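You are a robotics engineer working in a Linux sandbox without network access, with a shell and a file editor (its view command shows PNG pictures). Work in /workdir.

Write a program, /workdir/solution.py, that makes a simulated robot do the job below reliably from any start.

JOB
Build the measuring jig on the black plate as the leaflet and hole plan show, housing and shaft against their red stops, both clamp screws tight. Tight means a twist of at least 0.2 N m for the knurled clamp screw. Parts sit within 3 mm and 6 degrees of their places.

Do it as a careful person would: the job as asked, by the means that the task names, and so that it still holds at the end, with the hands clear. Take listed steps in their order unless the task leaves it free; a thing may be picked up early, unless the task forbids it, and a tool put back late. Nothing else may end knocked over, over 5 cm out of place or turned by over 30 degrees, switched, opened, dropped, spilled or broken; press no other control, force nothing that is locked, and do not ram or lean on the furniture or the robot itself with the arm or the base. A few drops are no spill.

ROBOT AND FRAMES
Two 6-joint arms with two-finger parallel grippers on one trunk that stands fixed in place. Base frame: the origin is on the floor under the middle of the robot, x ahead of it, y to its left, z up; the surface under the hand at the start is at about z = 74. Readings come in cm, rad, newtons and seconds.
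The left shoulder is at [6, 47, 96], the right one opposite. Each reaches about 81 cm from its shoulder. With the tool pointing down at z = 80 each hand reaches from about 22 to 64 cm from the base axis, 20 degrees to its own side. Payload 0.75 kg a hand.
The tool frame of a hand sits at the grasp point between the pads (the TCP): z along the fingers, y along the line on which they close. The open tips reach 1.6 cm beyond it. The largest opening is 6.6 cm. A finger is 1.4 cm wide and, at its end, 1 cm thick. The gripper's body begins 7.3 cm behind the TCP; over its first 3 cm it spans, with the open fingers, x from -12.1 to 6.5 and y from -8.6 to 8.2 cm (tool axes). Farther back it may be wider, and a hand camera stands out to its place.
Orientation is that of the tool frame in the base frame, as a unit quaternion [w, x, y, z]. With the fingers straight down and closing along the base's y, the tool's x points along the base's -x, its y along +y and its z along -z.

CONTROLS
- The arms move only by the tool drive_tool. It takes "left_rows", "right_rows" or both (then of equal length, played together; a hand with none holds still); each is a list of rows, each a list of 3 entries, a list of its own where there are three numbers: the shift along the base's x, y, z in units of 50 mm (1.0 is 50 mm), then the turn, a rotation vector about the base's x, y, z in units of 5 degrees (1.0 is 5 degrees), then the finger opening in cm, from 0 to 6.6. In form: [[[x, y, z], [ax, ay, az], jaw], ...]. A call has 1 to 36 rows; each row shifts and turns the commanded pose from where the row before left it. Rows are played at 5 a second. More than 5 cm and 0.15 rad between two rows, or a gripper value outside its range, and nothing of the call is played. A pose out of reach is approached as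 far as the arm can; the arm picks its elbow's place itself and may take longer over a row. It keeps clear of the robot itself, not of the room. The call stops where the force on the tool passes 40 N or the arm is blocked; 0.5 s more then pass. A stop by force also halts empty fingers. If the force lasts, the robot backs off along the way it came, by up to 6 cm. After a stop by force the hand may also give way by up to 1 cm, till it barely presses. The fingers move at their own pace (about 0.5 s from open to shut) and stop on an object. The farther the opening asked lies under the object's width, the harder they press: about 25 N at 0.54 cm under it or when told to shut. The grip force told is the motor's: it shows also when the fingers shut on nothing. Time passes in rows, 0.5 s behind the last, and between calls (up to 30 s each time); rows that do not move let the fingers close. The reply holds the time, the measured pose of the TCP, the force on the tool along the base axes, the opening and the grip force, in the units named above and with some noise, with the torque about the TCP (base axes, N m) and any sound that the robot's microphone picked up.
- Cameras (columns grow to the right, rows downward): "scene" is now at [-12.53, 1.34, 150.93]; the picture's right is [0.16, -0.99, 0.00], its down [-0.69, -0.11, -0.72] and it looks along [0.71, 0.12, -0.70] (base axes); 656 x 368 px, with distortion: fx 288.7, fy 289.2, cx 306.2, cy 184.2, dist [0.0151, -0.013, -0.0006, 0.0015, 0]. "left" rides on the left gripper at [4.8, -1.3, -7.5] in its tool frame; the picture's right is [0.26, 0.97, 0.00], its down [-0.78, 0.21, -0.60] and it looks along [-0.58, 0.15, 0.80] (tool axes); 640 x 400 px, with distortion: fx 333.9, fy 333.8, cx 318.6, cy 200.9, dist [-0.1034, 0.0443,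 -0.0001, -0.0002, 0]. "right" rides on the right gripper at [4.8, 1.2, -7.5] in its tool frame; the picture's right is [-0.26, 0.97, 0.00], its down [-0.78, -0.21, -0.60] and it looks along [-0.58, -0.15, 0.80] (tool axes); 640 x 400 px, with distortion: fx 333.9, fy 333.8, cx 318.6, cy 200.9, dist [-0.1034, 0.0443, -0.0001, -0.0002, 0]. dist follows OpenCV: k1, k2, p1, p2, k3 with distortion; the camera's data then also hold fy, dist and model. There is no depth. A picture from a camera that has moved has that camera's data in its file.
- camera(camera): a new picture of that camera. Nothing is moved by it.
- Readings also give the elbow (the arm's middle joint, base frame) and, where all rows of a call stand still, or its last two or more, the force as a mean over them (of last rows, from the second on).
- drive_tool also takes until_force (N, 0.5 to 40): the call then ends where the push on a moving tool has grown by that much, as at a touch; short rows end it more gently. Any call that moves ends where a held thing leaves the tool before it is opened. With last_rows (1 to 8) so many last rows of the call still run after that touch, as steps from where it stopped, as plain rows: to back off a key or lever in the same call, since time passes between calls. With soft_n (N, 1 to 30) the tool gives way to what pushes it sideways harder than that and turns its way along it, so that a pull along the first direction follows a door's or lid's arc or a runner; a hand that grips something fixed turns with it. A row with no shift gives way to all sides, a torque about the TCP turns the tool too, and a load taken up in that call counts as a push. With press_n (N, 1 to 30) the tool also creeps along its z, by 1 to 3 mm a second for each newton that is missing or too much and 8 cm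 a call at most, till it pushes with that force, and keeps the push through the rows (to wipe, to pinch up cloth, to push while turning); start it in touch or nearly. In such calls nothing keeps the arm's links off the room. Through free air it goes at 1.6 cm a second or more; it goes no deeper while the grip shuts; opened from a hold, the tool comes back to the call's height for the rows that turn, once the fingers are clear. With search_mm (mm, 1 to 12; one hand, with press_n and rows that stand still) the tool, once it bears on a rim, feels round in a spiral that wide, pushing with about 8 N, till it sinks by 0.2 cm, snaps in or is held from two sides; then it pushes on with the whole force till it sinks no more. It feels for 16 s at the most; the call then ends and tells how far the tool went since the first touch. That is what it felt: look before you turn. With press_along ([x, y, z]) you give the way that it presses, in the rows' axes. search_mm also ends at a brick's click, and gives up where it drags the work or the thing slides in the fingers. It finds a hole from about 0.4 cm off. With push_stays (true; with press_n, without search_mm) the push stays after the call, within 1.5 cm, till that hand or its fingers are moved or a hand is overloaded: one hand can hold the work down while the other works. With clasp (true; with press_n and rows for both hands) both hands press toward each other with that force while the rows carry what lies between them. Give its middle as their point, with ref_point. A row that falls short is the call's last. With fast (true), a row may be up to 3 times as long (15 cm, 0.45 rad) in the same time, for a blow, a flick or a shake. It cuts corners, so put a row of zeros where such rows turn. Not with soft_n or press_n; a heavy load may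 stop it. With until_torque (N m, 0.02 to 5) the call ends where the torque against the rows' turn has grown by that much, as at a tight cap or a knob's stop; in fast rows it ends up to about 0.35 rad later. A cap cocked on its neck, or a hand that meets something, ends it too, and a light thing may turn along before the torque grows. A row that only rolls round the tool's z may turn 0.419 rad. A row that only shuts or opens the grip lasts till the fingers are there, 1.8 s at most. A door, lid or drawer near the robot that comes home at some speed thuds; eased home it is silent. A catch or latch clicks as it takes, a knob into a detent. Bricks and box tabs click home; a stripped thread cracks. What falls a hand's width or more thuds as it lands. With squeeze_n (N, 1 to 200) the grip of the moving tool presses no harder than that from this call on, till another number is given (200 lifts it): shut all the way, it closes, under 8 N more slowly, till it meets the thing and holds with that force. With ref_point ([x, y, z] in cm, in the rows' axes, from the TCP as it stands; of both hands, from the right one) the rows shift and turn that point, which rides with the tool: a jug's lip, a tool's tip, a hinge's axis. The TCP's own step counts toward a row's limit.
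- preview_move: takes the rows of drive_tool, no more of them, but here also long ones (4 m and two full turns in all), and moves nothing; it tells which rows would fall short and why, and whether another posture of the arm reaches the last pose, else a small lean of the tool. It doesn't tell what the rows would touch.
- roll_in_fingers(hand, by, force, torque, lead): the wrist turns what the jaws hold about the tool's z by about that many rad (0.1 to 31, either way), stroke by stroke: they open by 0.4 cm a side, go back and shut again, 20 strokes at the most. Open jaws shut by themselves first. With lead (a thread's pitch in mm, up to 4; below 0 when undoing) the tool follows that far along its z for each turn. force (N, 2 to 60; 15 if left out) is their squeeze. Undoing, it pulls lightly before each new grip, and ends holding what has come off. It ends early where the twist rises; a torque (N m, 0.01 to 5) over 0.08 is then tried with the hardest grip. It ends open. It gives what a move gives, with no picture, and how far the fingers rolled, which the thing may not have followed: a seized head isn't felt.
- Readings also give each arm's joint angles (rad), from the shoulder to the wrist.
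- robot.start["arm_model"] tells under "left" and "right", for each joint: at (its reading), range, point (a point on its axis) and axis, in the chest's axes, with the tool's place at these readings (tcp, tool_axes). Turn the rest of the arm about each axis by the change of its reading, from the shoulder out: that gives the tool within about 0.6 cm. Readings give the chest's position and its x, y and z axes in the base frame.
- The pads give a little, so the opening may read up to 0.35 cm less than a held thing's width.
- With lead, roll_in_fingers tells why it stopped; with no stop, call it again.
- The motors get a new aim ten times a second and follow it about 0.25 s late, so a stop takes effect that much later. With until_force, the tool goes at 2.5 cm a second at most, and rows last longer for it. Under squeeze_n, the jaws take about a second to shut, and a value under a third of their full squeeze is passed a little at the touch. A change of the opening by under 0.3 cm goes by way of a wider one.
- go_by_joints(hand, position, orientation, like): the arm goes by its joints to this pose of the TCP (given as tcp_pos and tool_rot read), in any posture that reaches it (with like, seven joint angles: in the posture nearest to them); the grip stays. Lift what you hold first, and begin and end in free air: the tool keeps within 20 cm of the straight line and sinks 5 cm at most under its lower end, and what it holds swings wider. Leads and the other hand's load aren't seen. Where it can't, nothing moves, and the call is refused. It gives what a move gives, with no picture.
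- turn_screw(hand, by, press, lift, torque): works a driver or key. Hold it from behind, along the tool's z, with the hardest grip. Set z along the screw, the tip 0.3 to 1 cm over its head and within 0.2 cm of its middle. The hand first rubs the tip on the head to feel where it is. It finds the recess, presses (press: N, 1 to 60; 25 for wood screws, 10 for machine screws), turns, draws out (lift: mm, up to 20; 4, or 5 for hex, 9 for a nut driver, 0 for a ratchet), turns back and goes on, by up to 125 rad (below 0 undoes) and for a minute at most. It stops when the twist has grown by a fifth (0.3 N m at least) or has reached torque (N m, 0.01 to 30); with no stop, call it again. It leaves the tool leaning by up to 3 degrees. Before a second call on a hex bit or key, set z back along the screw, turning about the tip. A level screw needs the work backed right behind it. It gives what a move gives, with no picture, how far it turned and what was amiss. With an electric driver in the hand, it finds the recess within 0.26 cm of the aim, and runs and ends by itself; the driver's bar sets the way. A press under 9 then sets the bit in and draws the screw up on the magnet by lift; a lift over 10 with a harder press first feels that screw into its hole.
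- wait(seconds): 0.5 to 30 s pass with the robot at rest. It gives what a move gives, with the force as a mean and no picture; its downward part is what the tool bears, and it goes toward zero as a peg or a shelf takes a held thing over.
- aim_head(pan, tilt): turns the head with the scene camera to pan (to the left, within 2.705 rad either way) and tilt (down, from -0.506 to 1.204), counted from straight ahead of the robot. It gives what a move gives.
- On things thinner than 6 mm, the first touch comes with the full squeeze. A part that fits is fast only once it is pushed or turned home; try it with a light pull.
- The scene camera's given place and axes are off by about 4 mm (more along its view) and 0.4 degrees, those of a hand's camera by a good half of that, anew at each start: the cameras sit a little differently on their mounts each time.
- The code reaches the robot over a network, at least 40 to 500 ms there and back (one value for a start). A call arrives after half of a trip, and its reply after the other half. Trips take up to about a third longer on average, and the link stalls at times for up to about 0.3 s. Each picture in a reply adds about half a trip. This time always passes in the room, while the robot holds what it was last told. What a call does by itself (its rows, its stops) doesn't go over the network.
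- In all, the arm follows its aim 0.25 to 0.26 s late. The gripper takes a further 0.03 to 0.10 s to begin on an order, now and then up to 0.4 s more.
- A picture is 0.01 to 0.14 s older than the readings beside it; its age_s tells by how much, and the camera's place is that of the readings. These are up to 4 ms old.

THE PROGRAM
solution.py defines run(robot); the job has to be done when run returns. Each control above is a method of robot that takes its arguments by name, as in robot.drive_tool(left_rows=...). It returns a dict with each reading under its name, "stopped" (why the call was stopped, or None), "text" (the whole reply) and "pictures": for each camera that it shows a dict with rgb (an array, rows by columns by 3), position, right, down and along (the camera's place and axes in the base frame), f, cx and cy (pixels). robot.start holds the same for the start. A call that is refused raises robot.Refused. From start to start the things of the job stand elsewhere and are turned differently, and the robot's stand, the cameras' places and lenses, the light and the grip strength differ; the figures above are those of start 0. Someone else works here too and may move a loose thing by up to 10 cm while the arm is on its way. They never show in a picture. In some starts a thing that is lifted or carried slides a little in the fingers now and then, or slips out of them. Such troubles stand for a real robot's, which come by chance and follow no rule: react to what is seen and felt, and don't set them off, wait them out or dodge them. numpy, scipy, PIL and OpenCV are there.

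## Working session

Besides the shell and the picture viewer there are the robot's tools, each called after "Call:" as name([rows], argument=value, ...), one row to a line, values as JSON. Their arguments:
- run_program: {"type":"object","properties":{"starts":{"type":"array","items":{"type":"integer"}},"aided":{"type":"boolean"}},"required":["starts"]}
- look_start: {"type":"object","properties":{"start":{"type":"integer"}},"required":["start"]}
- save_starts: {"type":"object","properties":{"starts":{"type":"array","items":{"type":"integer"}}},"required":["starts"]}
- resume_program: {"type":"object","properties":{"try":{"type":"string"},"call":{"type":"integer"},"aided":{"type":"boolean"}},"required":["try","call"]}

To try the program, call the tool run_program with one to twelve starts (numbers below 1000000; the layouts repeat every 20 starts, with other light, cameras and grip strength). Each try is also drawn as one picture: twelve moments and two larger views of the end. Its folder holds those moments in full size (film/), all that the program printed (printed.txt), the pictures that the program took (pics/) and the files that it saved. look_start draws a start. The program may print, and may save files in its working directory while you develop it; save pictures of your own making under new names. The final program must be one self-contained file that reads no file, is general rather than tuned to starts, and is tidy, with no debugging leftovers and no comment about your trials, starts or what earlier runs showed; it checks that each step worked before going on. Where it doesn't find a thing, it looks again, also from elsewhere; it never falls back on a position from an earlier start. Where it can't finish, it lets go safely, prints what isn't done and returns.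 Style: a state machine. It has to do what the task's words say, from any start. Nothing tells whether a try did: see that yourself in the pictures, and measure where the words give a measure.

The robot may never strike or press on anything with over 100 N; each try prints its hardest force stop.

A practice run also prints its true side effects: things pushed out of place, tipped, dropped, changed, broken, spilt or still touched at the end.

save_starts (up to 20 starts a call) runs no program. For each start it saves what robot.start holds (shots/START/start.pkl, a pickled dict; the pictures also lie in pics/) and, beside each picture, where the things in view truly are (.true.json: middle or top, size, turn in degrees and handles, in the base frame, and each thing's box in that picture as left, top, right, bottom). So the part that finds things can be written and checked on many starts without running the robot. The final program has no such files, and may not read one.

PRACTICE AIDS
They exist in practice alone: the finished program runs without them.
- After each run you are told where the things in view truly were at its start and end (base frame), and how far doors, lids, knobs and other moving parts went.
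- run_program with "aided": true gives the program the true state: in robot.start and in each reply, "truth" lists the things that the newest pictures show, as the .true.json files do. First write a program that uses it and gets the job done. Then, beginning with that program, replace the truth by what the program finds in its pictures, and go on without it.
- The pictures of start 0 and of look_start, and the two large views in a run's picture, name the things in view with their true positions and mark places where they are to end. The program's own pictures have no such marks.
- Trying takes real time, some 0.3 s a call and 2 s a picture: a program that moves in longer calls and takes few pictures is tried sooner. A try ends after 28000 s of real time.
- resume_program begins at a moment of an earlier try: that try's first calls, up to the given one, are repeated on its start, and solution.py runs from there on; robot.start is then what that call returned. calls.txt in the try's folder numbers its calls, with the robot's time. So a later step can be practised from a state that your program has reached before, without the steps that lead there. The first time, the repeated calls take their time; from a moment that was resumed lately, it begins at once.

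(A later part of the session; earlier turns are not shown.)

Call:
run_program(starts=[0,17,16,20,40,60,8,28], aided=true)

```text
start 0: the program ran to its end; ended at 889 s after 550 calls; force stops 0; side effects: none; picture: runs/015_start0/film.png
truly, at the start (base frame, cm): blue rest post middle [29.5, 18.0, 75.6], turned -150.0 degrees; blue rest post middle [34.1, 18.3, 75.6], turned 170.0 degrees; blue rest post middle [32.1, 22.2, 75.6], turned 133.0 degrees; red stop pin middle [37.6, 35.0, 77.7], turned -90.0 degrees; red stop pin middle [43.2, 29.6, 77.7], turned -82.0 degrees; red stop pin middle [48.8, 40.4, 77.7], turned -74.0 degrees; red stop pin middle [54.4, 35.0, 77.7], turned -66.0 degrees; green heel post middle [34.0, 3.1, 76.5], turned -118.0 degrees; green heel post middle [40.2, 22.7, 76.5], turned 110.0 degrees; steel vee block middle [55.0, 50.3, 76.1], turned 138.0 degrees; steel vee block middle [62.9, 25.6, 76.1], turned -178.0 degrees; white reference ball middle [31.1, 12.5, 77.3], turned -119.0 degrees; aluminium bearing housing middle [40.8, -23.1, 75.4], turned -153.0 degrees; brass shaft middle [49.9, -38.1, 75.2], turned -57.0 degrees; yellow clamp strap middle [33.0, -35.6, 74.5], turned -77.0 degrees; yellow clamp strap middle [52.5, -14.1, 74.5], turned 19.0 degrees
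truly, at the end (base frame, cm): blue rest post middle [49.0, 11.0, 76.4], turned 85.0 degrees; red stop pin middle [37.6, 35.0, 77.7], turned -90.0 degrees; red stop pin middle [43.2, 29.6, 77.7], turned -82.0 degrees; red stop pin middle [48.8, 40.4, 77.7], turned -74.0 degrees; red stop pin middle [54.4, 35.0, 77.7], turned -66.0 degrees; green heel post middle [49.0, -1.0, 77.3], turned -101.0 degrees; green heel post middle [40.2, 22.7, 76.5], turned 110.0 degrees; steel vee block middle [55.0, 50.3, 76.1], turned 138.0 degrees; steel vee block middle [62.9, 25.6, 76.1], turned -178.0 degrees; white reference ball middle [31.1, 12.5, 77.3], turned -119.0 degrees; aluminium bearing housing middle [48.2, 8.2, 79.4], turned -87.0 degrees; brass shaft middle [49.9, -38.1, 75.2], turned -57.0 degrees; yellow clamp strap middle [47.3, 0.8, 76.5], turned 177.0 degrees; yellow clamp strap middle [52.5, -14.1, 74.5], turned 19.0 degrees; knurled clamp screw middle [43.4, -13.4, 74.9], turned 137.0 degrees; knurled clamp screw middle [49.0, 2.0, 79.4], turned 83.0 degrees
Setback: the housing is not well seated at the rests
Setback: the clamp screw does not go in at B6
time limit

start 17: the program ran to its end; ended at 961 s after 494 calls; force stops 1, the hardest at 40 N; side effects: none; picture: runs/015_start17/film.png
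truly, at the start (base frame, cm): blue rest post middle [42.4, 54.8, 75.6], turned 54.0 degrees; blue rest post middle [59.3, 13.2, 75.6], turned 179.0 degrees; blue rest post middle [25.3, 15.0, 75.6], turned -171.0 degrees; red stop pin middle [32.6, 40.0, 77.7], turned -90.0 degrees; red stop pin middle [38.2, 34.6, 77.7], turned -82.0 degrees; red stop pin middle [43.8, 45.4, 77.7], turned -74.0 degrees; red stop pin middle [49.4, 40.0, 77.7], turned -66.0 degrees; green heel post middle [26.5, 28.8, 76.5], turned -26.0 degrees; green heel post middle [55.2, 7.5, 76.5], turned -174.0 degrees; steel vee block middle [36.2, 53.9, 76.1], turned 97.0 degrees; steel vee block middle [26.1, 54.5, 76.1], turned 117.0 degrees; white reference ball middle [25.0, 46.3, 77.3], turned 95.0 degrees; aluminium bearing housing middle [29.0, -17.5, 75.4], turned -63.0 degrees; brass shaft middle [38.1, -39.6, 75.2], turned -104.0 degrees; yellow clamp strap middle [63.1, -6.6, 74.5], turned -105.0 degrees; yellow clamp strap middle [45.1, -19.6, 74.5], turned 82.0 degrees
truly, at the end (base frame, cm): blue rest post middle [41.0, 13.0, 76.4], turned -132.0 degrees; red stop pin middle [32.6, 40.0, 77.7], turned -90.0 degrees; red stop pin middle [38.2, 34.6, 77.7], turned -82.0 degrees; red stop pin middle [43.8, 45.4, 77.7], turned -74.0 degrees; red stop pin middle [49.4, 40.0, 77.7], turned -66.0 degrees; green heel post middle [35.0, 13.0, 77.3], turned -56.0 degrees; green heel post middle [55.2, 7.5, 76.5], turned -174.0 degrees; steel vee block middle [36.2, 53.9, 76.1], turned 97.0 degrees; steel vee block middle [26.1, 54.5, 76.1], turned 117.0 degrees; white reference ball middle [25.0, 46.3, 77.3], turned 95.0 degrees; aluminium bearing housing middle [43.2, 13.0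, 79.4], turned -90.0 degrees; brass shaft middle [38.1, -39.6, 75.2], turned -104.0 degrees; yellow clamp strap middle [63.1, -6.6, 74.5], turned -105.0 degrees; yellow clamp strap middle [37.9, 13.0, 79.7], turned 179.0 degrees; knurled clamp screw middle [26.4, -0.2, 74.9], turned 122.0 degrees; knurled clamp screw middle [38.0, 13.0, 78.8], turned 110.0 degrees
Setback: the left arm was stopped: stopped in row 2 (left hand): the force on the tool passed its limit at 40 N (the readings are from after the stop); the commanded pose is now the measured one
time limit

start 16: the program ran to its end; ended at 884 s after 566 calls; force stops 0; side effects: none; picture: runs/015_start16/film.png
truly, at the start (base frame, cm): blue rest post middle [53.4, 36.9, 75.6], turned 141.0 degrees; blue rest post middle [48.8, 13.0, 75.6], turned 77.0 degrees; blue rest post middle [39.8, 47.2, 75.6], turned -53.0 degrees; red stop pin middle [27.6, 35.0, 77.7], turned -90.0 degrees; red stop pin middle [33.2, 29.6, 77.7], turned -82.0 degrees; red stop pin middle [38.8, 40.4, 77.7], turned -74.0 degrees; red stop pin middle [44.4, 35.0, 77.7], turned -66.0 degrees; green heel post middle [24.8, 12.0, 76.5], turned -98.0 degrees; green heel post middle [23.6, 16.5, 76.5], turned -83.0 degrees; steel vee block middle [52.3, 19.8, 76.1], turned -85.0 degrees; steel vee block middle [21.7, 34.9, 76.1], turned -150.0 degrees; white reference ball middle [23.5, 49.0, 77.3], turned 102.0 degrees; aluminium bearing housing middle [23.7, -27.9, 75.4], turned -54.0 degrees; brass shaft middle [42.9, -43.6, 75.2], turned -56.0 degrees; yellow clamp strap middle [55.1, -12.2, 74.5], turned 131.0 degrees; yellow clamp strap middle [35.7, -18.6, 74.5], turned -131.0 degrees
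truly, at the end (base frame, cm): blue rest post middle [39.0, 11.0, 76.4], turned -71.0 degrees; red stop pin middle [27.6, 35.0, 77.7], turned -90.0 degrees; red stop pin middle [33.2, 29.6, 77.7], turned -82.0 degrees; red stop pin middle [38.8, 40.4, 77.7], turned -74.0 degrees; red stop pin middle [44.4, 35.0, 77.7], turned -66.0 degrees; green heel post middle [24.8, 12.0, 76.5], turned -98.0 degrees; green heel post middle [39.0, -1.0, 77.3], turned 70.0 degrees; steel vee block middle [52.3, 19.8, 76.1], turned -85.0 degrees; steel vee block middle [21.7, 34.9, 76.1], turned -150.0 degrees; white reference ball middle [23.5, 49.0, 77.3], turned 102.0 degrees; aluminium bearing housing middle [38.1, 8.2, 79.4], turned -90.0 degrees; brass shaft middle [42.9, -43.6, 75.2], turned -56.0 degrees; yellow clamp strap middle [55.1, -12.2, 74.5], turned 131.0 degrees; yellow clamp strap middle [38.1, 1.9, 79.7], turned -73.0 degrees; knurled clamp screw middle [40.3, 1.2, 79.3], turned 128.0 degrees; hole plan middle [71.9, -19.7, 87.3], turned -87.0 degrees
Setback: not found: vee block
Setback: the clamp screw is not well seated at B6
Setback: the clamp screw is not well seated at B6
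Setback: the clamp screw is not well seated at B6
Setback: the clamp screw is not well seated at B6
Setback: the clamp screw is not well seated at B6
Setback: the clamp screw is not well seated at B6
time limit

start 20: the program ran to its end; ended at 862 s after 487 calls; force stops 0; side effects: fx stop0 is still touched; picture: runs/015_start20/film.png
truly, at the start (base frame, cm): blue rest post middle [29.5, 18.0, 75.6], turned -149.0 degrees; blue rest post middle [34.1, 18.3, 75.6], turned 170.0 degrees; blue rest post middle [32.1, 22.2, 75.6], turned 133.0 degrees; red stop pin middle [37.6, 35.0, 77.7], turned -90.0 degrees; red stop pin middle [43.2, 29.6, 77.7], turned -82.0 degrees; red stop pin middle [48.8, 40.4, 77.7], turned -74.0 degrees; red stop pin middle [54.4, 35.0, 77.7], turned -66.0 degrees; green heel post middle [34.0, 3.1, 76.5], turned -118.0 degrees; green heel post middle [40.2, 22.7, 76.5], turned 110.0 degrees; steel vee block middle [55.0, 50.4, 76.1], turned 138.0 degrees; steel vee block middle [62.9, 25.6, 76.1], turned -178.0 degrees; white reference ball middle [31.1, 12.5, 77.3], turned -119.0 degrees; aluminium bearing housing middle [40.8, -23.0, 75.4], turned -153.0 degrees; brass shaft middle [49.9, -38.1, 75.2], turned -57.0 degrees; yellow clamp strap middle [33.0, -35.6, 74.5], turned -77.0 degrees; yellow clamp strap middle [52.5, -14.1, 74.5], turned 19.0 degrees
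truly, at the end (base frame, cm): blue rest post middle [29.5, 18.0, 75.6], turned -149.0 degrees; blue rest post middle [34.1, 18.3, 75.6], turned 170.0 degrees; blue rest post middle [32.1, 22.2, 75.6], turned 133.0 degrees; red stop pin middle [51.6, -1.6, 80.6], turned 119.0 degrees; red stop pin middle [54.4, 35.0, 77.7], turned -66.0 degrees; green heel post middle [34.0, 3.1, 76.5], turned -118.0 degrees; steel vee block middle [55.0, 50.4, 76.1], turned 138.0 degrees; steel vee block middle [62.9, 25.6, 76.1], turned -178.0 degrees; white reference ball middle [31.1, 12.5, 77.3], turned -119.0 degrees; aluminium bearing housing middle [40.8, -23.0, 75.4], turned -153.0 degrees; brass shaft middle [49.9, -38.1, 75.2], turned -57.0 degrees; yellow clamp strap middle [33.0, -35.6, 74.5], turned -77.0 degrees; yellow clamp strap middle [52.5, -14.1, 74.5], turned 19.0 degrees; knurled clamp screw middle [43.4, -13.4, 74.9], turned 137.0 degrees; knurled clamp screw middle [63.6, -26.8, 74.9], turned -24.0 degrees; hole plan middle [78.8, -17.8, 87.3], turned -89.0 degrees
time limit

start 40: the program ran to its end; ended at 962 s after 570 calls; force stops 0; side effects: fx stop0 is still touched; picture: runs/015_start40/film.png
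truly, at the start (base frame, cm): blue rest post middle [29.5, 18.0, 75.6], turned -150.0 degrees; blue rest post middle [34.1, 18.3, 75.6], turned 170.0 degrees; blue rest post middle [32.1, 22.2, 75.6], turned 133.0 degrees; red stop pin middle [37.6, 35.0, 77.7], turned -90.0 degrees; red stop pin middle [43.2, 29.6, 77.7], turned -82.0 degrees; red stop pin middle [48.8, 40.4, 77.7], turned -74.0 degrees; red stop pin middle [54.4, 35.0, 77.7], turned -66.0 degrees; green heel post middle [34.0, 3.1, 76.5], turned -118.0 degrees; green heel post middle [40.2, 22.7, 76.5], turned 110.0 degrees; steel vee block middle [55.0, 50.3, 76.1], turned 138.0 degrees; steel vee block middle [62.9, 25.6, 76.1], turned -178.0 degrees; white reference ball middle [31.1, 12.5, 77.3], turned -119.0 degrees; aluminium bearing housing middle [40.8, -23.1, 75.4], turned -153.0 degrees; brass shaft middle [49.9, -38.1, 75.2], turned -57.0 degrees; yellow clamp strap middle [33.0, -35.6, 74.5], turned -77.0 degrees; yellow clamp strap middle [52.5, -14.1, 74.5], turned 19.0 degrees
truly, at the end (base frame, cm): blue rest post middle [29.5, 18.0, 75.6], turned -150.0 degrees; blue rest post middle [34.1, 18.3, 75.6], turned 170.0 degrees; blue rest post middle [32.1, 22.2, 75.6], turned 133.0 degrees; red stop pin middle [42.9, 14.0, 79.0], turned -26.0 degrees; red stop pin middle [43.2, 29.6, 77.7], turned -82.0 degrees; red stop pin middle [48.8, 40.4, 77.7], turned -74.0 degrees; red stop pin middle [54.4, 35.0, 77.7], turned -66.0 degrees; green heel post middle [34.0, 3.1, 76.5], turned -118.0 degrees; green heel post middle [40.2, 22.7, 76.5], turned 110.0 degrees; white reference ball middle [31.1, 12.5, 77.3], turned -119.0 degrees; aluminium bearing housing middle [40.8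, -23.1, 75.4], turned -153.0 degrees; brass shaft middle [49.9, -38.1, 75.2], turned -57.0 degrees; yellow clamp strap middle [33.0, -35.6, 74.5], turned -77.0 degrees; yellow clamp strap middle [52.5, -14.1, 74.5], turned 19.0 degrees; knurled clamp screw middle [43.4, -13.4, 74.9], turned 137.0 degrees; knurled clamp screw middle [63.6, -26.9, 74.9], turned -24.0 degrees
time limit

start 60: the program ran to its end; ended at 993 s after 562 calls; force stops 0; side effects: fx stop1 is still touched; picture: runs/015_start60/film.png
truly, at the start (base frame, cm): blue rest post middle [29.5, 18.0, 75.6], turned -150.0 degrees; blue rest post middle [34.1, 18.3, 75.6], turned 170.0 degrees; blue rest post middle [32.1, 22.2, 75.6], turned 133.0 degrees; red stop pin middle [37.6, 35.0, 77.7], turned -90.0 degrees; red stop pin middle [43.2, 29.6, 77.7], turned -82.0 degrees; red stop pin middle [48.8, 40.4, 77.7], turned -74.0 degrees; red stop pin middle [54.4, 35.0, 77.7], turned -66.0 degrees; green heel post middle [34.0, 3.1, 76.5], turned -118.0 degrees; green heel post middle [40.2, 22.7, 76.5], turned 110.0 degrees; steel vee block middle [55.0, 50.3, 76.1], turned 138.0 degrees; steel vee block middle [62.9, 25.6, 76.1], turned -178.0 degrees; white reference ball middle [31.1, 12.5, 77.3], turned -119.0 degrees; aluminium bearing housing middle [40.8, -23.1, 75.4], turned -153.0 degrees; brass shaft middle [49.9, -38.1, 75.2], turned -57.0 degrees; yellow clamp strap middle [33.0, -35.6, 74.5], turned -77.0 degrees; yellow clamp strap middle [52.5, -14.1, 74.5], turned 19.0 degrees
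truly, at the end (base frame, cm): blue rest post middle [29.5, 18.0, 75.6], turned -150.0 degrees; blue rest post middle [34.1, 18.3, 75.6], turned 170.0 degrees; blue rest post middle [32.1, 22.2, 75.6], turned 133.0 degrees; red stop pin middle [37.6, 35.0, 77.7], turned -90.0 degrees; red stop pin middle [49.1, 5.0, 79.4], turned 49.0 degrees; red stop pin middle [48.8, 40.4, 77.7], turned -74.0 degrees; red stop pin middle [54.4, 35.0, 77.7], turned -66.0 degrees; green heel post middle [34.0, 3.1, 76.5], turned -118.0 degrees; green heel post middle [40.2, 22.7, 76.5], turned 110.0 degrees; steel vee block middle [62.9, 25.6, 76.1], turned -178.0 degrees; white reference ball middle [31.1, 12.5, 77.3], turned -119.0 degrees; aluminium bearing housing middle [40.8, -23.1, 75.4], turned -153.0 degrees; brass shaft middle [49.9, -38.1, 75.2], turned -57.0 degrees; yellow clamp strap middle [33.0, -35.6, 74.5], turned -77.0 degrees; yellow clamp strap middle [52.5, -14.1, 74.5], turned 19.0 degrees; knurled clamp screw middle [43.4, -13.4, 74.9], turned 137.0 degrees
time limit

start 8: the program ran to its end; ended at 1006 s after 536 calls; force stops 0; side effects: fx rest0 is still touched; picture: runs/015_start8/film.png
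truly, at the start (base frame, cm): blue rest post middle [62.7, 28.0, 75.6], turned 132.0 degrees; blue rest post middle [31.1, 43.7, 75.6], turned 9.0 degrees; blue rest post middle [29.7, 12.3, 75.6], turned 79.0 degrees; red stop pin middle [37.6, 35.0, 77.7], turned -90.0 degrees; red stop pin middle [43.2, 29.6, 77.7], turned -82.0 degrees; red stop pin middle [48.8, 40.4, 77.7], turned -74.0 degrees; red stop pin middle [54.4, 35.0, 77.7], turned -66.0 degrees; green heel post middle [58.2, 44.2, 76.5], turned -116.0 degrees; green heel post middle [30.9, 16.7, 76.5], turned -98.0 degrees; steel vee block middle [48.9, 20.7, 76.7], turned -151.0 degrees; steel vee block middle [58.0, 18.8, 76.1], turned 121.0 degrees; white reference ball middle [32.1, 28.9, 77.3], turned -94.0 degrees; aluminium bearing housing middle [43.7, -22.4, 75.4], turned 116.0 degrees; brass shaft middle [55.8, -33.4, 75.2], turned 40.0 degrees; yellow clamp strap middle [63.1, 13.4, 74.5], turned 94.0 degrees; yellow clamp strap middle [32.3, -10.1, 74.5], turned 139.0 degrees
truly, at the end (base frame, cm): blue rest post middle [49.3, 5.1, 80.5], turned -134.0 degrees; blue rest post middle [30.1, 38.0, 74.9], turned -10.0 degrees; blue rest post middle [49.0, 5.0, 76.4], turned 56.0 degrees; red stop pin middle [37.6, 35.0, 77.7], turned -90.0 degrees; red stop pin middle [43.2, 29.6, 77.7], turned -82.0 degrees; red stop pin middle [54.4, 35.0, 77.7], turned -66.0 degrees; green heel post middle [30.9, 16.7, 76.5], turned -98.0 degrees; steel vee block middle [48.9, 20.7, 76.7], turned -151.0 degrees; steel vee block middle [58.0, 18.8, 76.1], turned 121.0 degrees; white reference ball middle [32.1, 28.9, 77.3], turned -94.0 degrees; aluminium bearing housing middle [43.7, -22.4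, 75.4], turned 116.0 degrees; brass shaft middle [55.8, -33.4, 75.2], turned 40.0 degrees; yellow clamp strap middle [63.1, 13.4, 74.5], turned 94.0 degrees; yellow clamp strap middle [32.3, -10.1, 74.5], turned 139.0 degrees; knurled clamp screw middle [65.5, -17.1, 74.9], turned 5.0 degrees; knurled clamp screw middle [58.3, -10.0, 74.9], turned 169.0 degrees
Setback: the fingers have no proper hold of the rest post
Setback: the rest post is not where it was
time limit

start 28: the program ran to its end; ended at 933 s after 639 calls; force stops 0; side effects: fx rest2 is still touched; picture: runs/015_start28/film.png
truly, at the start (base frame, cm): blue rest post middle [62.7, 28.0, 75.6], turned 132.0 degrees; blue rest post middle [31.1, 43.7, 75.6], turned 9.0 degrees; blue rest post middle [29.7, 12.2, 75.6], turned 79.0 degrees; red stop pin middle [37.6, 35.0, 77.7], turned -90.0 degrees; red stop pin middle [43.2, 29.6, 77.7], turned -82.0 degrees; red stop pin middle [48.8, 40.4, 77.7], turned -74.0 degrees; red stop pin middle [54.4, 35.0, 77.7], turned -66.0 degrees; green heel post middle [58.2, 44.2, 76.5], turned -116.0 degrees; green heel post middle [30.9, 16.7, 76.5], turned -98.0 degrees; steel vee block middle [48.9, 20.7, 76.7], turned -151.0 degrees; steel vee block middle [58.1, 18.8, 76.1], turned 121.0 degrees; white reference ball middle [32.1, 28.9, 77.3], turned -94.0 degrees; aluminium bearing housing middle [43.7, -22.4, 75.4], turned 116.0 degrees; brass shaft middle [55.8, -33.4, 75.2], turned 40.0 degrees; yellow clamp strap middle [63.1, 13.4, 74.5], turned 94.0 degrees; yellow clamp strap middle [32.3, -10.1, 74.5], turned 139.0 degrees
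truly, at the end (base frame, cm): blue rest post middle [62.7, 28.0, 75.6], turned 132.0 degrees; blue rest post middle [31.1, 43.7, 75.6], turned 9.0 degrees; blue rest post middle [40.0, -0.9, 78.5], turned -5.0 degrees; red stop pin middle [37.6, 35.0, 77.7], turned -90.0 degrees; red stop pin middle [43.2, 29.6, 77.7], turned -82.0 degrees; red stop pin middle [48.8, 40.4, 77.7], turned -74.0 degrees; red stop pin middle [54.4, 35.0, 77.7], turned -66.0 degrees; green heel post middle [58.2, 44.2, 76.5], turned -116.0 degrees; green heel post middle [30.9, 16.7, 76.5], turned -98.0 degrees; steel vee block middle [48.9, 20.7, 76.7], turned -151.0 degrees; steel vee block middle [58.1, 18.8, 76.1], turned 121.0 degrees; white reference ball middle [32.1, 28.9, 77.3], turned -94.0 degrees; aluminium bearing housing middle [43.7, -22.4, 75.4], turned 116.0 degrees; brass shaft middle [55.8, -33.4, 75.2], turned 40.0 degrees; yellow clamp strap middle [63.1, 13.4, 74.5], turned 94.0 degrees; yellow clamp strap middle [32.3, -10.1, 74.5], turned 139.0 degrees
time limit
```

```bash
cd /workdir && ls && wc -l src/*.py
```

```text
C1.pkl
C5.pkl
C6.pkl
a.txt
a16.txt
a17.txt
a6.txt
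b.txt
build.sh
calib.py
dv.py
fake.py
fx.py
kin.py
lay.py
lg.sh
lint.py
old
old5.pkl
old5.py
pics
pl0.py
pl1.py
q.py
runs
shots
show.py
sight.pkl
smoke.py
solution.py
src
src_ctx4
src_ctx5
start0
sub.py
t.py
t2.py
things0.pkl
things1.pkl
things10.pkl
things11.pkl
things12.pkl
things16.pkl
things17.pkl
things18.pkl
things2.pkl
things3.pkl
things6.pkl
things7.pkl
tp.py
tq.py
tune.py
v
v.png
    17 src/dev_log.py
   166 src/s10_geometry.py
   173 src/s15_shapes.py
   227 src/s20_arm.py
   183 src/s30_view.py
   130 src/s35_fit.py
   111 src/s40_scene.py
   127 src/s42_kinds.py
   227 src/s45_find.py
   278 src/s50_cell.py
   261 src/s55_plan.py
   260 src/s60_work.py
   153 src/s70_job.py
    13 src/x10.py
    19 src/x12.py
    33 src/x6.py
    21 src/x7.py
    28 src/x78.py
     6 src/x8.py
    15 src/x9.py
    55 src/x_common.py
    77 src/xh.py
     1 src/xs.py
  2581 total
```

```bash
cd /workdir && cat src/s10_geometry.py src/s20_arm.py
```

```text
"""Builds the measuring jig on the hole plate with two soft arms and three cameras.

Lengths are in cm and angles in rad. Poses are 4x4 matrices, often stacked along leading axes.
The world frame is the plate's: origin in the middle of its top face, x away from the robot,
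y to the left and z up.
"""
import collections
import itertools

import cv2
import numpy as np
from scipy.optimize import least_squares
from scipy.spatial import ConvexHull
from scipy.spatial.transform import Rotation

X, Y, Z = 0, 1, 2
DEG = np.pi / 180
UP = np.array([0.0, 0.0, 1.0])


# ---------------------------------------------------------------------------------------------
# Geometry
# ---------------------------------------------------------------------------------------------

def turn(axis, angle):
    """Pose(s) that turn about one coordinate axis."""
    angle = np.asarray(angle, float)
    i, j = (axis + 1) % 3, (axis + 2) % 3
    out = np.zeros(angle.shape + (4, 4))
    out[..., axis, axis] = out[..., 3, 3] = 1
    out[..., i, i] = out[..., j, j] = np.cos(angle)
    out[..., j, i] = np.sin(angle)
    out[..., i, j] = -np.sin(angle)
    return out


def shift(x=0.0, y=0.0, z=0.0):
    """Pose(s) that only shift."""
    offset = np.stack(np.broadcast_arrays(x, y, z), -1)
    out = np.tile(np.eye(4), offset.shape[:-1] + (1, 1))
    out[..., :3, 3] = offset
    return out


def pose_from(rotation, position):
    out = shift(*position)
    out[:3, :3] = rotation
    return out


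def place(pose):
    return pose[..., :3, 3]


def inverse(pose):
    out = np.zeros_like(pose)
    out[..., :3, :3] = np.swapaxes(pose[..., :3, :3], -1, -2)
    out[..., :3, 3] = -(out[..., :3, :3] @ pose[..., :3, 3:])[..., 0]
    out[..., 3, 3] = 1
    return out


def apply(pose, points):
    """Points (n, 3) carried by the pose(s)."""
    moved = pose[..., :3, :].reshape(-1, 4) @ np.vstack([np.transpose(points), np.ones(len(points))])
    return np.swapaxes(moved.reshape(pose.shape[:-2] + (3, len(points))), -1, -2)


def moved(pose, offset):
    """The pose(s) shifted along the outer axes."""
    return shift(*np.moveaxis(offset, -1, 0)) @ pose


def nudged(pose, step):
    """The pose shifted by step[:3] and turned about its own origin by step[3:], in outer axes."""
    rotation = Rotation.from_rotvec(step[3:]).as_matrix()
    return pose_from(rotation @ pose[:3, :3], place(pose) + step[:3])


def gap(start, end):
    """The step for which nudged(start, step) is end."""
    rotation = end[..., :3, :3] @ np.swapaxes(start[..., :3, :3], -1, -2)
    return np.concatenate([place(end) - place(start), Rotation.from_matrix(rotation).as_rotvec()], -1)


def length(vectors):
    return np.sqrt(np.einsum('...i,...i', vectors, vectors))


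def unit(vectors):
    return vectors / np.maximum(length(vectors), 1e-9)[..., None]


def first(items):
    return items[0]


def grid(*axes):
    """All combinations of the given values, one to a row."""
    return np.stack(np.meshgrid(*axes, indexing='ij'), -1).reshape(-1, len(axes)).astype(float)


class Lookup:
    """A function of space, worked out once on a lattice."""

    def __init__(self, function, low, high, step):
        axes = [np.arange(a, b + step, step) for a, b in zip(low, high)]
        self.low, self.step, self.size = np.array(low), step, np.array([len(axis) for axis in axes])
        self.points = grid(*axes)
        self.values = function(self.points).reshape(self.size)

    def __call__(self, points):
        cells = [(points[..., axis] / self.step + (0.5 - low / self.step)).astype(int) for axis, low in enumerate(self.low)]
        return self.values.ravel()[np.ravel_multi_index(cells, self.size, mode='clip')]


# ---------------------------------------------------------------------------------------------
# Kinematics, in the frame of a shoulder. Joints: waist, upper arm from the vertical, bend of
# the elbow, roll of the forearm, pitch of the wrist, spin of the hand.
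# ---------------------------------------------------------------------------------------------

UPPER_ARM, FOREARM, HAND = 30.594, 30.0, 19.97
ELBOW_CRANK = 0.1974
JOINT_LOW = np.array([-2.2, -1.2, 0.25, -2.0, 0.25, -2.98])
JOINT_HIGH = np.array([2.2, 1.41, 2.7, 2.0, 2.13, 2.98])
FLANGE = turn(Y, np.pi / 2)


def links(joints):
    """Poses of elbow, wrist and tool."""
    waist, upper, bend, roll, pitch, spin = np.moveaxis(joints, -1, 0)
    elbow = turn(Z, waist) @ turn(Y, upper) @ shift(z=UPPER_ARM) @ turn(Y, bend - np.pi / 2)
    wrist = elbow @ shift(x=FOREARM) @ turn(X, roll)
    return elbow, wrist, wrist @ turn(Y, pitch) @ turn(X, spin) @ FLANGE @ shift(z=HAND)


def forward(joints):
    return links(joints)[2]


def backward(tool):
    """Joints for the tool pose(s); beyond the reach the elbow comes out straight."""
    wrist = place(tool) - HAND * tool[..., :3, Z]
    waist = np.arctan2(wrist[..., Y], wrist[..., X])
    span = np.clip(length(wrist), 1.0, UPPER_ARM + FOREARM)
    bend = np.arccos(np.clip((span ** 2 - UPPER_ARM ** 2 - FOREARM ** 2) / (2 * UPPER_ARM * FOREARM), -1, 1))
    upper = (np.arctan2(length(wrist[..., :2]), wrist[..., Z])
             - np.arctan2(FOREARM * np.sin(bend), UPPER_ARM + FOREARM * np.cos(bend)))
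    rest = turn(Y, np.pi / 2 - upper - bend) @ turn(Z, -waist) @ tool @ FLANGE.T
    return np.stack([waist, upper, bend, np.arctan2(rest[..., 1, 0], -rest[..., 2, 0]),
                     np.arccos(np.clip(rest[..., 0, 0], -1, 1)), np.arctan2(rest[..., 0, 1], rest[..., 0, 2])], -1)


def weight_torques(joints, load=0.0):
    """Rough torque (N m) of the arm's weight and of a load (kg) about each joint."""
    elbow, wrist, tool = links(joints)
    torques = np.zeros(np.shape(joints))
    weights = [(place(elbow) / 2, 0.8, 1), ((place(elbow) + place(wrist)) / 2, 0.75, 2),
               ((place(wrist) + place(tool)) / 2, 0.8, 4), (place(tool), load, 4)]
    axes = [(1, elbow[..., :3, Y], 0.0), (2, elbow[..., :3, Y], place(elbow)),
            (3, wrist[..., :3, X], place(wrist)), (4, wrist[..., :3, Y], place(wrist))]
    for (centre, mass, last), (joint, axis, pivot) in itertools.product(weights, axes):
        if joint <= last:
            lever = centre - pivot
            torques[..., joint] += 0.0981 * mass * (lever[..., X] * axis[..., Y] - lever[..., Y] * axis[..., X])
    return torques


# ---------------------------------------------------------------------------------------------
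# One arm: its calibrated model and a controller that allows for the friction in its joints
# ---------------------------------------------------------------------------------------------

FULL_OPENING = 6.6
READ_JOINTS = [0, 1, 3, 4, 5, 6]
SAGGING_JOINTS = [1, 2, 3, 4]
OFFSETS, LENS, SAG, FOOT = slice(0, 6), slice(6, 12), slice(12, 16), slice(16, 22)
ERROR_SPREAD = np.repeat([0.04, 0.18, 0.004, 0.002, 0.35, 0.005], [6, 3, 3, 4, 3, 3])
WAIST, UPPER_JOINT, ELBOW, EASY_JOINTS = 0, 1, 2, [0, 3, 4, 5]
WAG = 0.008
LAG_RANGE = np.array([0.006, 0.03, 0.02, 0.008, 0.008, 0.008])


class Setback(Exception):
    """A step did not work; the state machine looks again and tries anew."""


def camera_pose(picture):
    """Where the robot says that the camera of this picture is, in the base frame."""
    axes = np.array([picture['right'], picture['down'], picture['along']]).T
    return pose_from(Rotation.from_matrix(axes).as_matrix(), picture['position'])


class Arm:
    """`errors` holds how far the joints' readings, the camera's mount and the arm's foot are off,
    and how much the links sag. `trim` is what the latest sight of the plate added to the joints."""

    def __init__(self, robot, side):
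        self.robot, self.side = robot, side
        chest = np.array(robot.start['chest position'])
        self.shoulder = shift(*(chest + robot.start['arm_model'][side]['point'][1]))
        self.mount = inverse(self.read_tool(robot.start)) @ camera_pose(robot.start['pictures'][side])
        self.base = np.eye(4)
        self.errors, self.trim = np.zeros(len(ERROR_SPREAD)), np.zeros(6)
        self.load, self.jaw = 0.0, FULL_OPENING
        self.held, self.grip = None, None
        self.lag_learnt = np.zeros((2, 6))
        self.take(robot.start)
        self.aim, self.aim_known, self.elbow_rests = self.joints.copy(), False, False

    def read_tool(self, reply):
        w, x, y, z = reply[self.side + '_tool_rot']
        return pose_from(Rotation.from_quat([x, y, z, w]).as_matrix(), reply[self.side + '_tcp_pos'])

    def take(self, reply):
        self.reply = reply
        self.joints = backward(inverse(self.shoulder) @ self.read_tool(reply))
        self.opening = reply[self.side + '_opening']

    def bending(self, joints, errors, load):
        angles = np.zeros(np.shape(joints)) + errors[OFFSETS]
        angles[..., SAGGING_JOINTS] += errors[SAG] * weight_torques(joints, load)[..., SAGGING_JOINTS]
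        return angles

    def foot(self, base, errors):
        return nudged(base @ self.shoulder, errors[FOOT])

    def tool(self, joints=None):
        """True pose of the tool in the world at these readings."""
        joints = self.joints if joints is None else joints
        return self.foot(self.base, self.errors) @ forward(joints + self.trim + self.bending(joints, self.errors, self.load))

    def joints_for(self, tool):
        """The readings at which the tool truly has this pose."""
        true = backward(inverse(self.foot(self.base, self.errors)) @ tool)
        joints = true - self.trim - self.bending(true - self.errors[OFFSETS], self.errors, self.load)
        joints[..., 2] = np.where(true[..., 2] > 0, joints[..., 2], 0.0)
        return joints

    def lens(self, errors=None):
        """True pose of the camera in the tool frame."""
        return nudged(self.mount, (self.errors if errors is None else errors)[LENS])

    def lag(self, joints, way):
        """How far the command must lie from the joints for them to slide the given way (-1 or 1); at 0
        friction holds them most surely."""
        torque = weight_torques(joints, self.load)
        middle = torque * [0, -2.65, -1.6, 0, -1.0, 0] + [0, -6, 0, 0, 0, 0]
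        half = np.abs(torque) * [0, 1.45, 2.3, 0, 1.0, 0] + [2, 8.5, 1, 2.5, 2.5, 2.5]
        return (middle + way * half) / 1000 + (self.lag_learnt[1] * (1 + way) + self.lag_learnt[0] * (1 - way)) / 2

    def play(self, aims, jaws=None, **options):
        """Send the command through these joint angles, one to a row unless that is too long a step.
        Returns whether all rows were played."""
        jaws = np.full(len(aims), self.jaw) if jaws is None else jaws
        rows = []
        for aim, jaw in zip(aims, jaws):
            step = gap(forward(self.aim), forward(aim))
            count = int(max(length(step[:3]) / 4.5, length(step[3:]) / 0.14)) + 1
            poses = forward(np.linspace(self.aim, aim, count + 1))
            rows += [[(s[:3] / 5).tolist(), (s[3:] / DEG / 5).tolist(), float(jaw)] for s in gap(poses[:-1], poses[1:])]
            self.aim = aim
        self.jaw = float(jaws[-1])
        for first in range(0, len(rows), 36):
            self.take(self.robot.drive_tool(**{self.side + '_rows': rows[first:first + 36]}, **options))
            if self.reply['stopped'] or any('out of reach' in key or 'fall' in key for key in self.reply):
                self.lose_aim()
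                return False
        return True

    def lose_aim(self):
        self.aim = self.joints + self.lag(self.joints, 0)
        self.aim_known = False

    def find_aim(self):
        """In free air: set the command to a known pose close to where the hand is."""
        joints = np.clip(self.joints + self.lag(self.joints, -1), JOINT_LOW, JOINT_HIGH)
        tool = self.shoulder @ forward(joints)
        x, y, z, w = Rotation.from_matrix(tool[:3, :3]).as_quat()
        self.take(self.robot.go_by_joints(hand=self.side, position=place(tool).tolist(), orientation=[w, x, y, z],
                                          like=self.reply[self.side + '_joint angles']))
        self.aim, self.aim_known = joints, True

    def follow(self, path, learn=True, **options):
        """Lead the joints through these readings. Each joint's slack is taken up before it turns."""
        before, self.elbow_rests = self.joints, False
        path = np.vstack([before, path])
        lag = np.clip(self.aim - before, self.lag(before, -1), self.lag(before, 1))
        aims, way = [], np.zeros(6)
        for k in range(1, len(path)):
            ahead = path[min(k + 2, len(path) - 1)] - path[k - 1]
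            way = np.where(np.abs(ahead) > 0.0006, np.sign(ahead), way)
            lag = np.where(way != 0, self.lag(path[k], way), lag)
            if k == 1 and len(path) > 2:
                aims.append(before + lag)
            aims.append(path[k] + lag)
        if not self.play(aims + aims[-1:], **options):
            return False
        if learn:
            self.learn(path[-1], way)
        return True

    def learn(self, wanted, way):
        """After a move through free air: correct the lags by what the joints fell short."""
        miss = np.clip(wanted - self.joints, -0.01, 0.01) * [0.5, 0.6, 0.6, 0.4, 0.4, 0.4]
        self.lag_learnt = np.clip(self.lag_learnt + np.array([way < -0.9, way > 0.9]) * miss, -LAG_RANGE, LAG_RANGE)

    def insist(self, played):
        if not played:
            raise Setback('the %s arm was stopped: %s' % (self.side, self.reply['stopped'] or 'out of reach'))

    def line(self, goal, pace=0.6):
        """Readings along the straight way from the tool's pose to the goal, `pace` cm to a row."""
        start = self.tool()
        step = gap(start, goal)
        count = int(max(length(step[:3]) / pace, length(step[3:]) / 0.1)) + 1
        return self.joints_for(np.array([nudged(start, step * k / count) for k in range(1, count + 1)]))

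    def slide(self, goal, pace=0.6, **options):
        path = self.line(goal, pace)
        if (path[:, 2] < 0.15).any() or (np.abs(path[:, 5]) > 3.04).any():
            raise Setback('a move would leave the reach of the arm')
        self.insist(self.follow(path, **options))

    def edge(self, point, target, upright=True, learn=True, wag=0.0):
        """One small step of `point` (a pose in the tool frame) toward the target. The elbow rests, and
        so does the stiff shoulder unless the step is to go up or down. The waist may wag on the way."""
        now, free = self.tool() @ point, EASY_JOINTS + [UPPER_JOINT] if upright else EASY_JOINTS
        rates = gap(now, self.tool(self.joints + 0.001 * np.eye(6)[free]) @ point) / 0.001
        weights = np.array([1, 1, 1 if upright else 0.1, 1.5, 1.5, 1.5])
        step = np.zeros(6)
        step[free] = np.linalg.lstsq(np.vstack([rates.T * weights[:, None], 0.6 * np.eye(len(free))]),
                                     np.r_[gap(now, target) * weights, np.zeros(len(free))], rcond=None)[0]
        way, wanted = np.clip(step / 0.002, -1, 1), self.joints + step
        if upright:
            way[UPPER_JOINT] = np.sign(step[UPPER_JOINT])
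        if wag:
            way[WAIST] = 1
        aim = wanted + self.lag(wanted, way)
        aim[ELBOW] = self.aim[ELBOW] if self.elbow_rests else aim[ELBOW]
        self.insist(self.play(aim + np.outer([0, wag, 0, -wag, -wag, 0] if wag else [0, 0], np.eye(6)[WAIST])))
        self.elbow_rests = True
        if learn:
            self.learn(wanted, way)
        LOG('    edge', 'want', gap(now, target)[:3] * 10, 'left', gap(self.tool() @ point, target) * [10, 10, 10, 57, 57, 57], 'F', self.reply[self.side + '_ft_force'], 'dq', (wanted - self.joints) * 1000, learn, wag)

    def settle(self, point, target, across=0.1, height=0.12, tries=6):
        """Correct until `point` is at the target."""
        for _ in range(tries):
            miss = gap(self.tool() @ point, target)
            if length(miss[:2]) > 0.8 or length(miss[3:]) > 2.5 * DEG:
                self.slide(target @ inverse(point))
            elif abs(miss[Z]) > height or length(miss[:2]) > across:
                self.edge(point, target, abs(miss[Z]) > height)
            else:
                break

    def press(self, point, target, wag=0.0):
        """Lower `point` straight toward the target till it sinks no more; returns how far above it that is."""
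        height, stalls = gap(target, self.tool() @ point)[Z], 0
        while stalls < 3 and height > -0.6:
            lead = np.clip(0.6 * height, 0.3 + 0.1 * stalls, 0.7)
            self.edge(point, moved(target, (height - lead) * UP), learn=False, wag=wag * (stalls > 0 and height > 0.2))
            before, height = height, gap(target, self.tool() @ point)[Z]
            stalls = stalls + 1 + (height < 0.15) if before - height < 0.07 else 0
        return height

    def seek(self, point, mouth, short):
        """Draw `point` lightly over the surface, outward from `short` of the mouth of a hole and wagging.
        Returns whether it has dropped in, and the height at which it was last held up."""
        outward, level = unit((place(mouth) - place(self.base @ self.shoulder)) * [1, 1, 0]), None
        along, stalls = -short, 0
        self.settle(point, moved(mouth, along * outward + 0.3 * UP), 0.12, 0.22, 4)
        miss = gap(mouth, self.tool() @ point)
        for _ in range(14):
            height = miss[Z]
            self.edge(point, moved(mouth, along * outward + (height - 0.3 - 0.04 * min(stalls, 3)) * UP), learn=False, wag=WAG * (height < 0.22))
            miss = gap(mouth, self.tool() @ point)
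            LOG('      along %.2f at %.2f %.2f h %.2f' % (along, miss[:3] @ outward, np.cross(outward, miss[:3])[Z], miss[Z]))
            if miss[Z] < -0.45:
                return True, level
            if height - miss[Z] < 0.07:
                stalls, level = stalls + 1, miss[Z]
                along += 0.09 * (miss[Z] < 0.3)
                if stalls > 1 and max(along, miss[:3] @ outward) > 0.3:
                    break
        return False, level

    def relax(self):
        """Stop pushing on what the hand touches."""
        self.insist(self.play([self.joints + self.lag(self.joints, 0)] * 2))

    def set_jaw(self, opening, rows=3, **options):
        self.insist(self.play([self.aim] * rows, np.full(rows, opening), **options))
```

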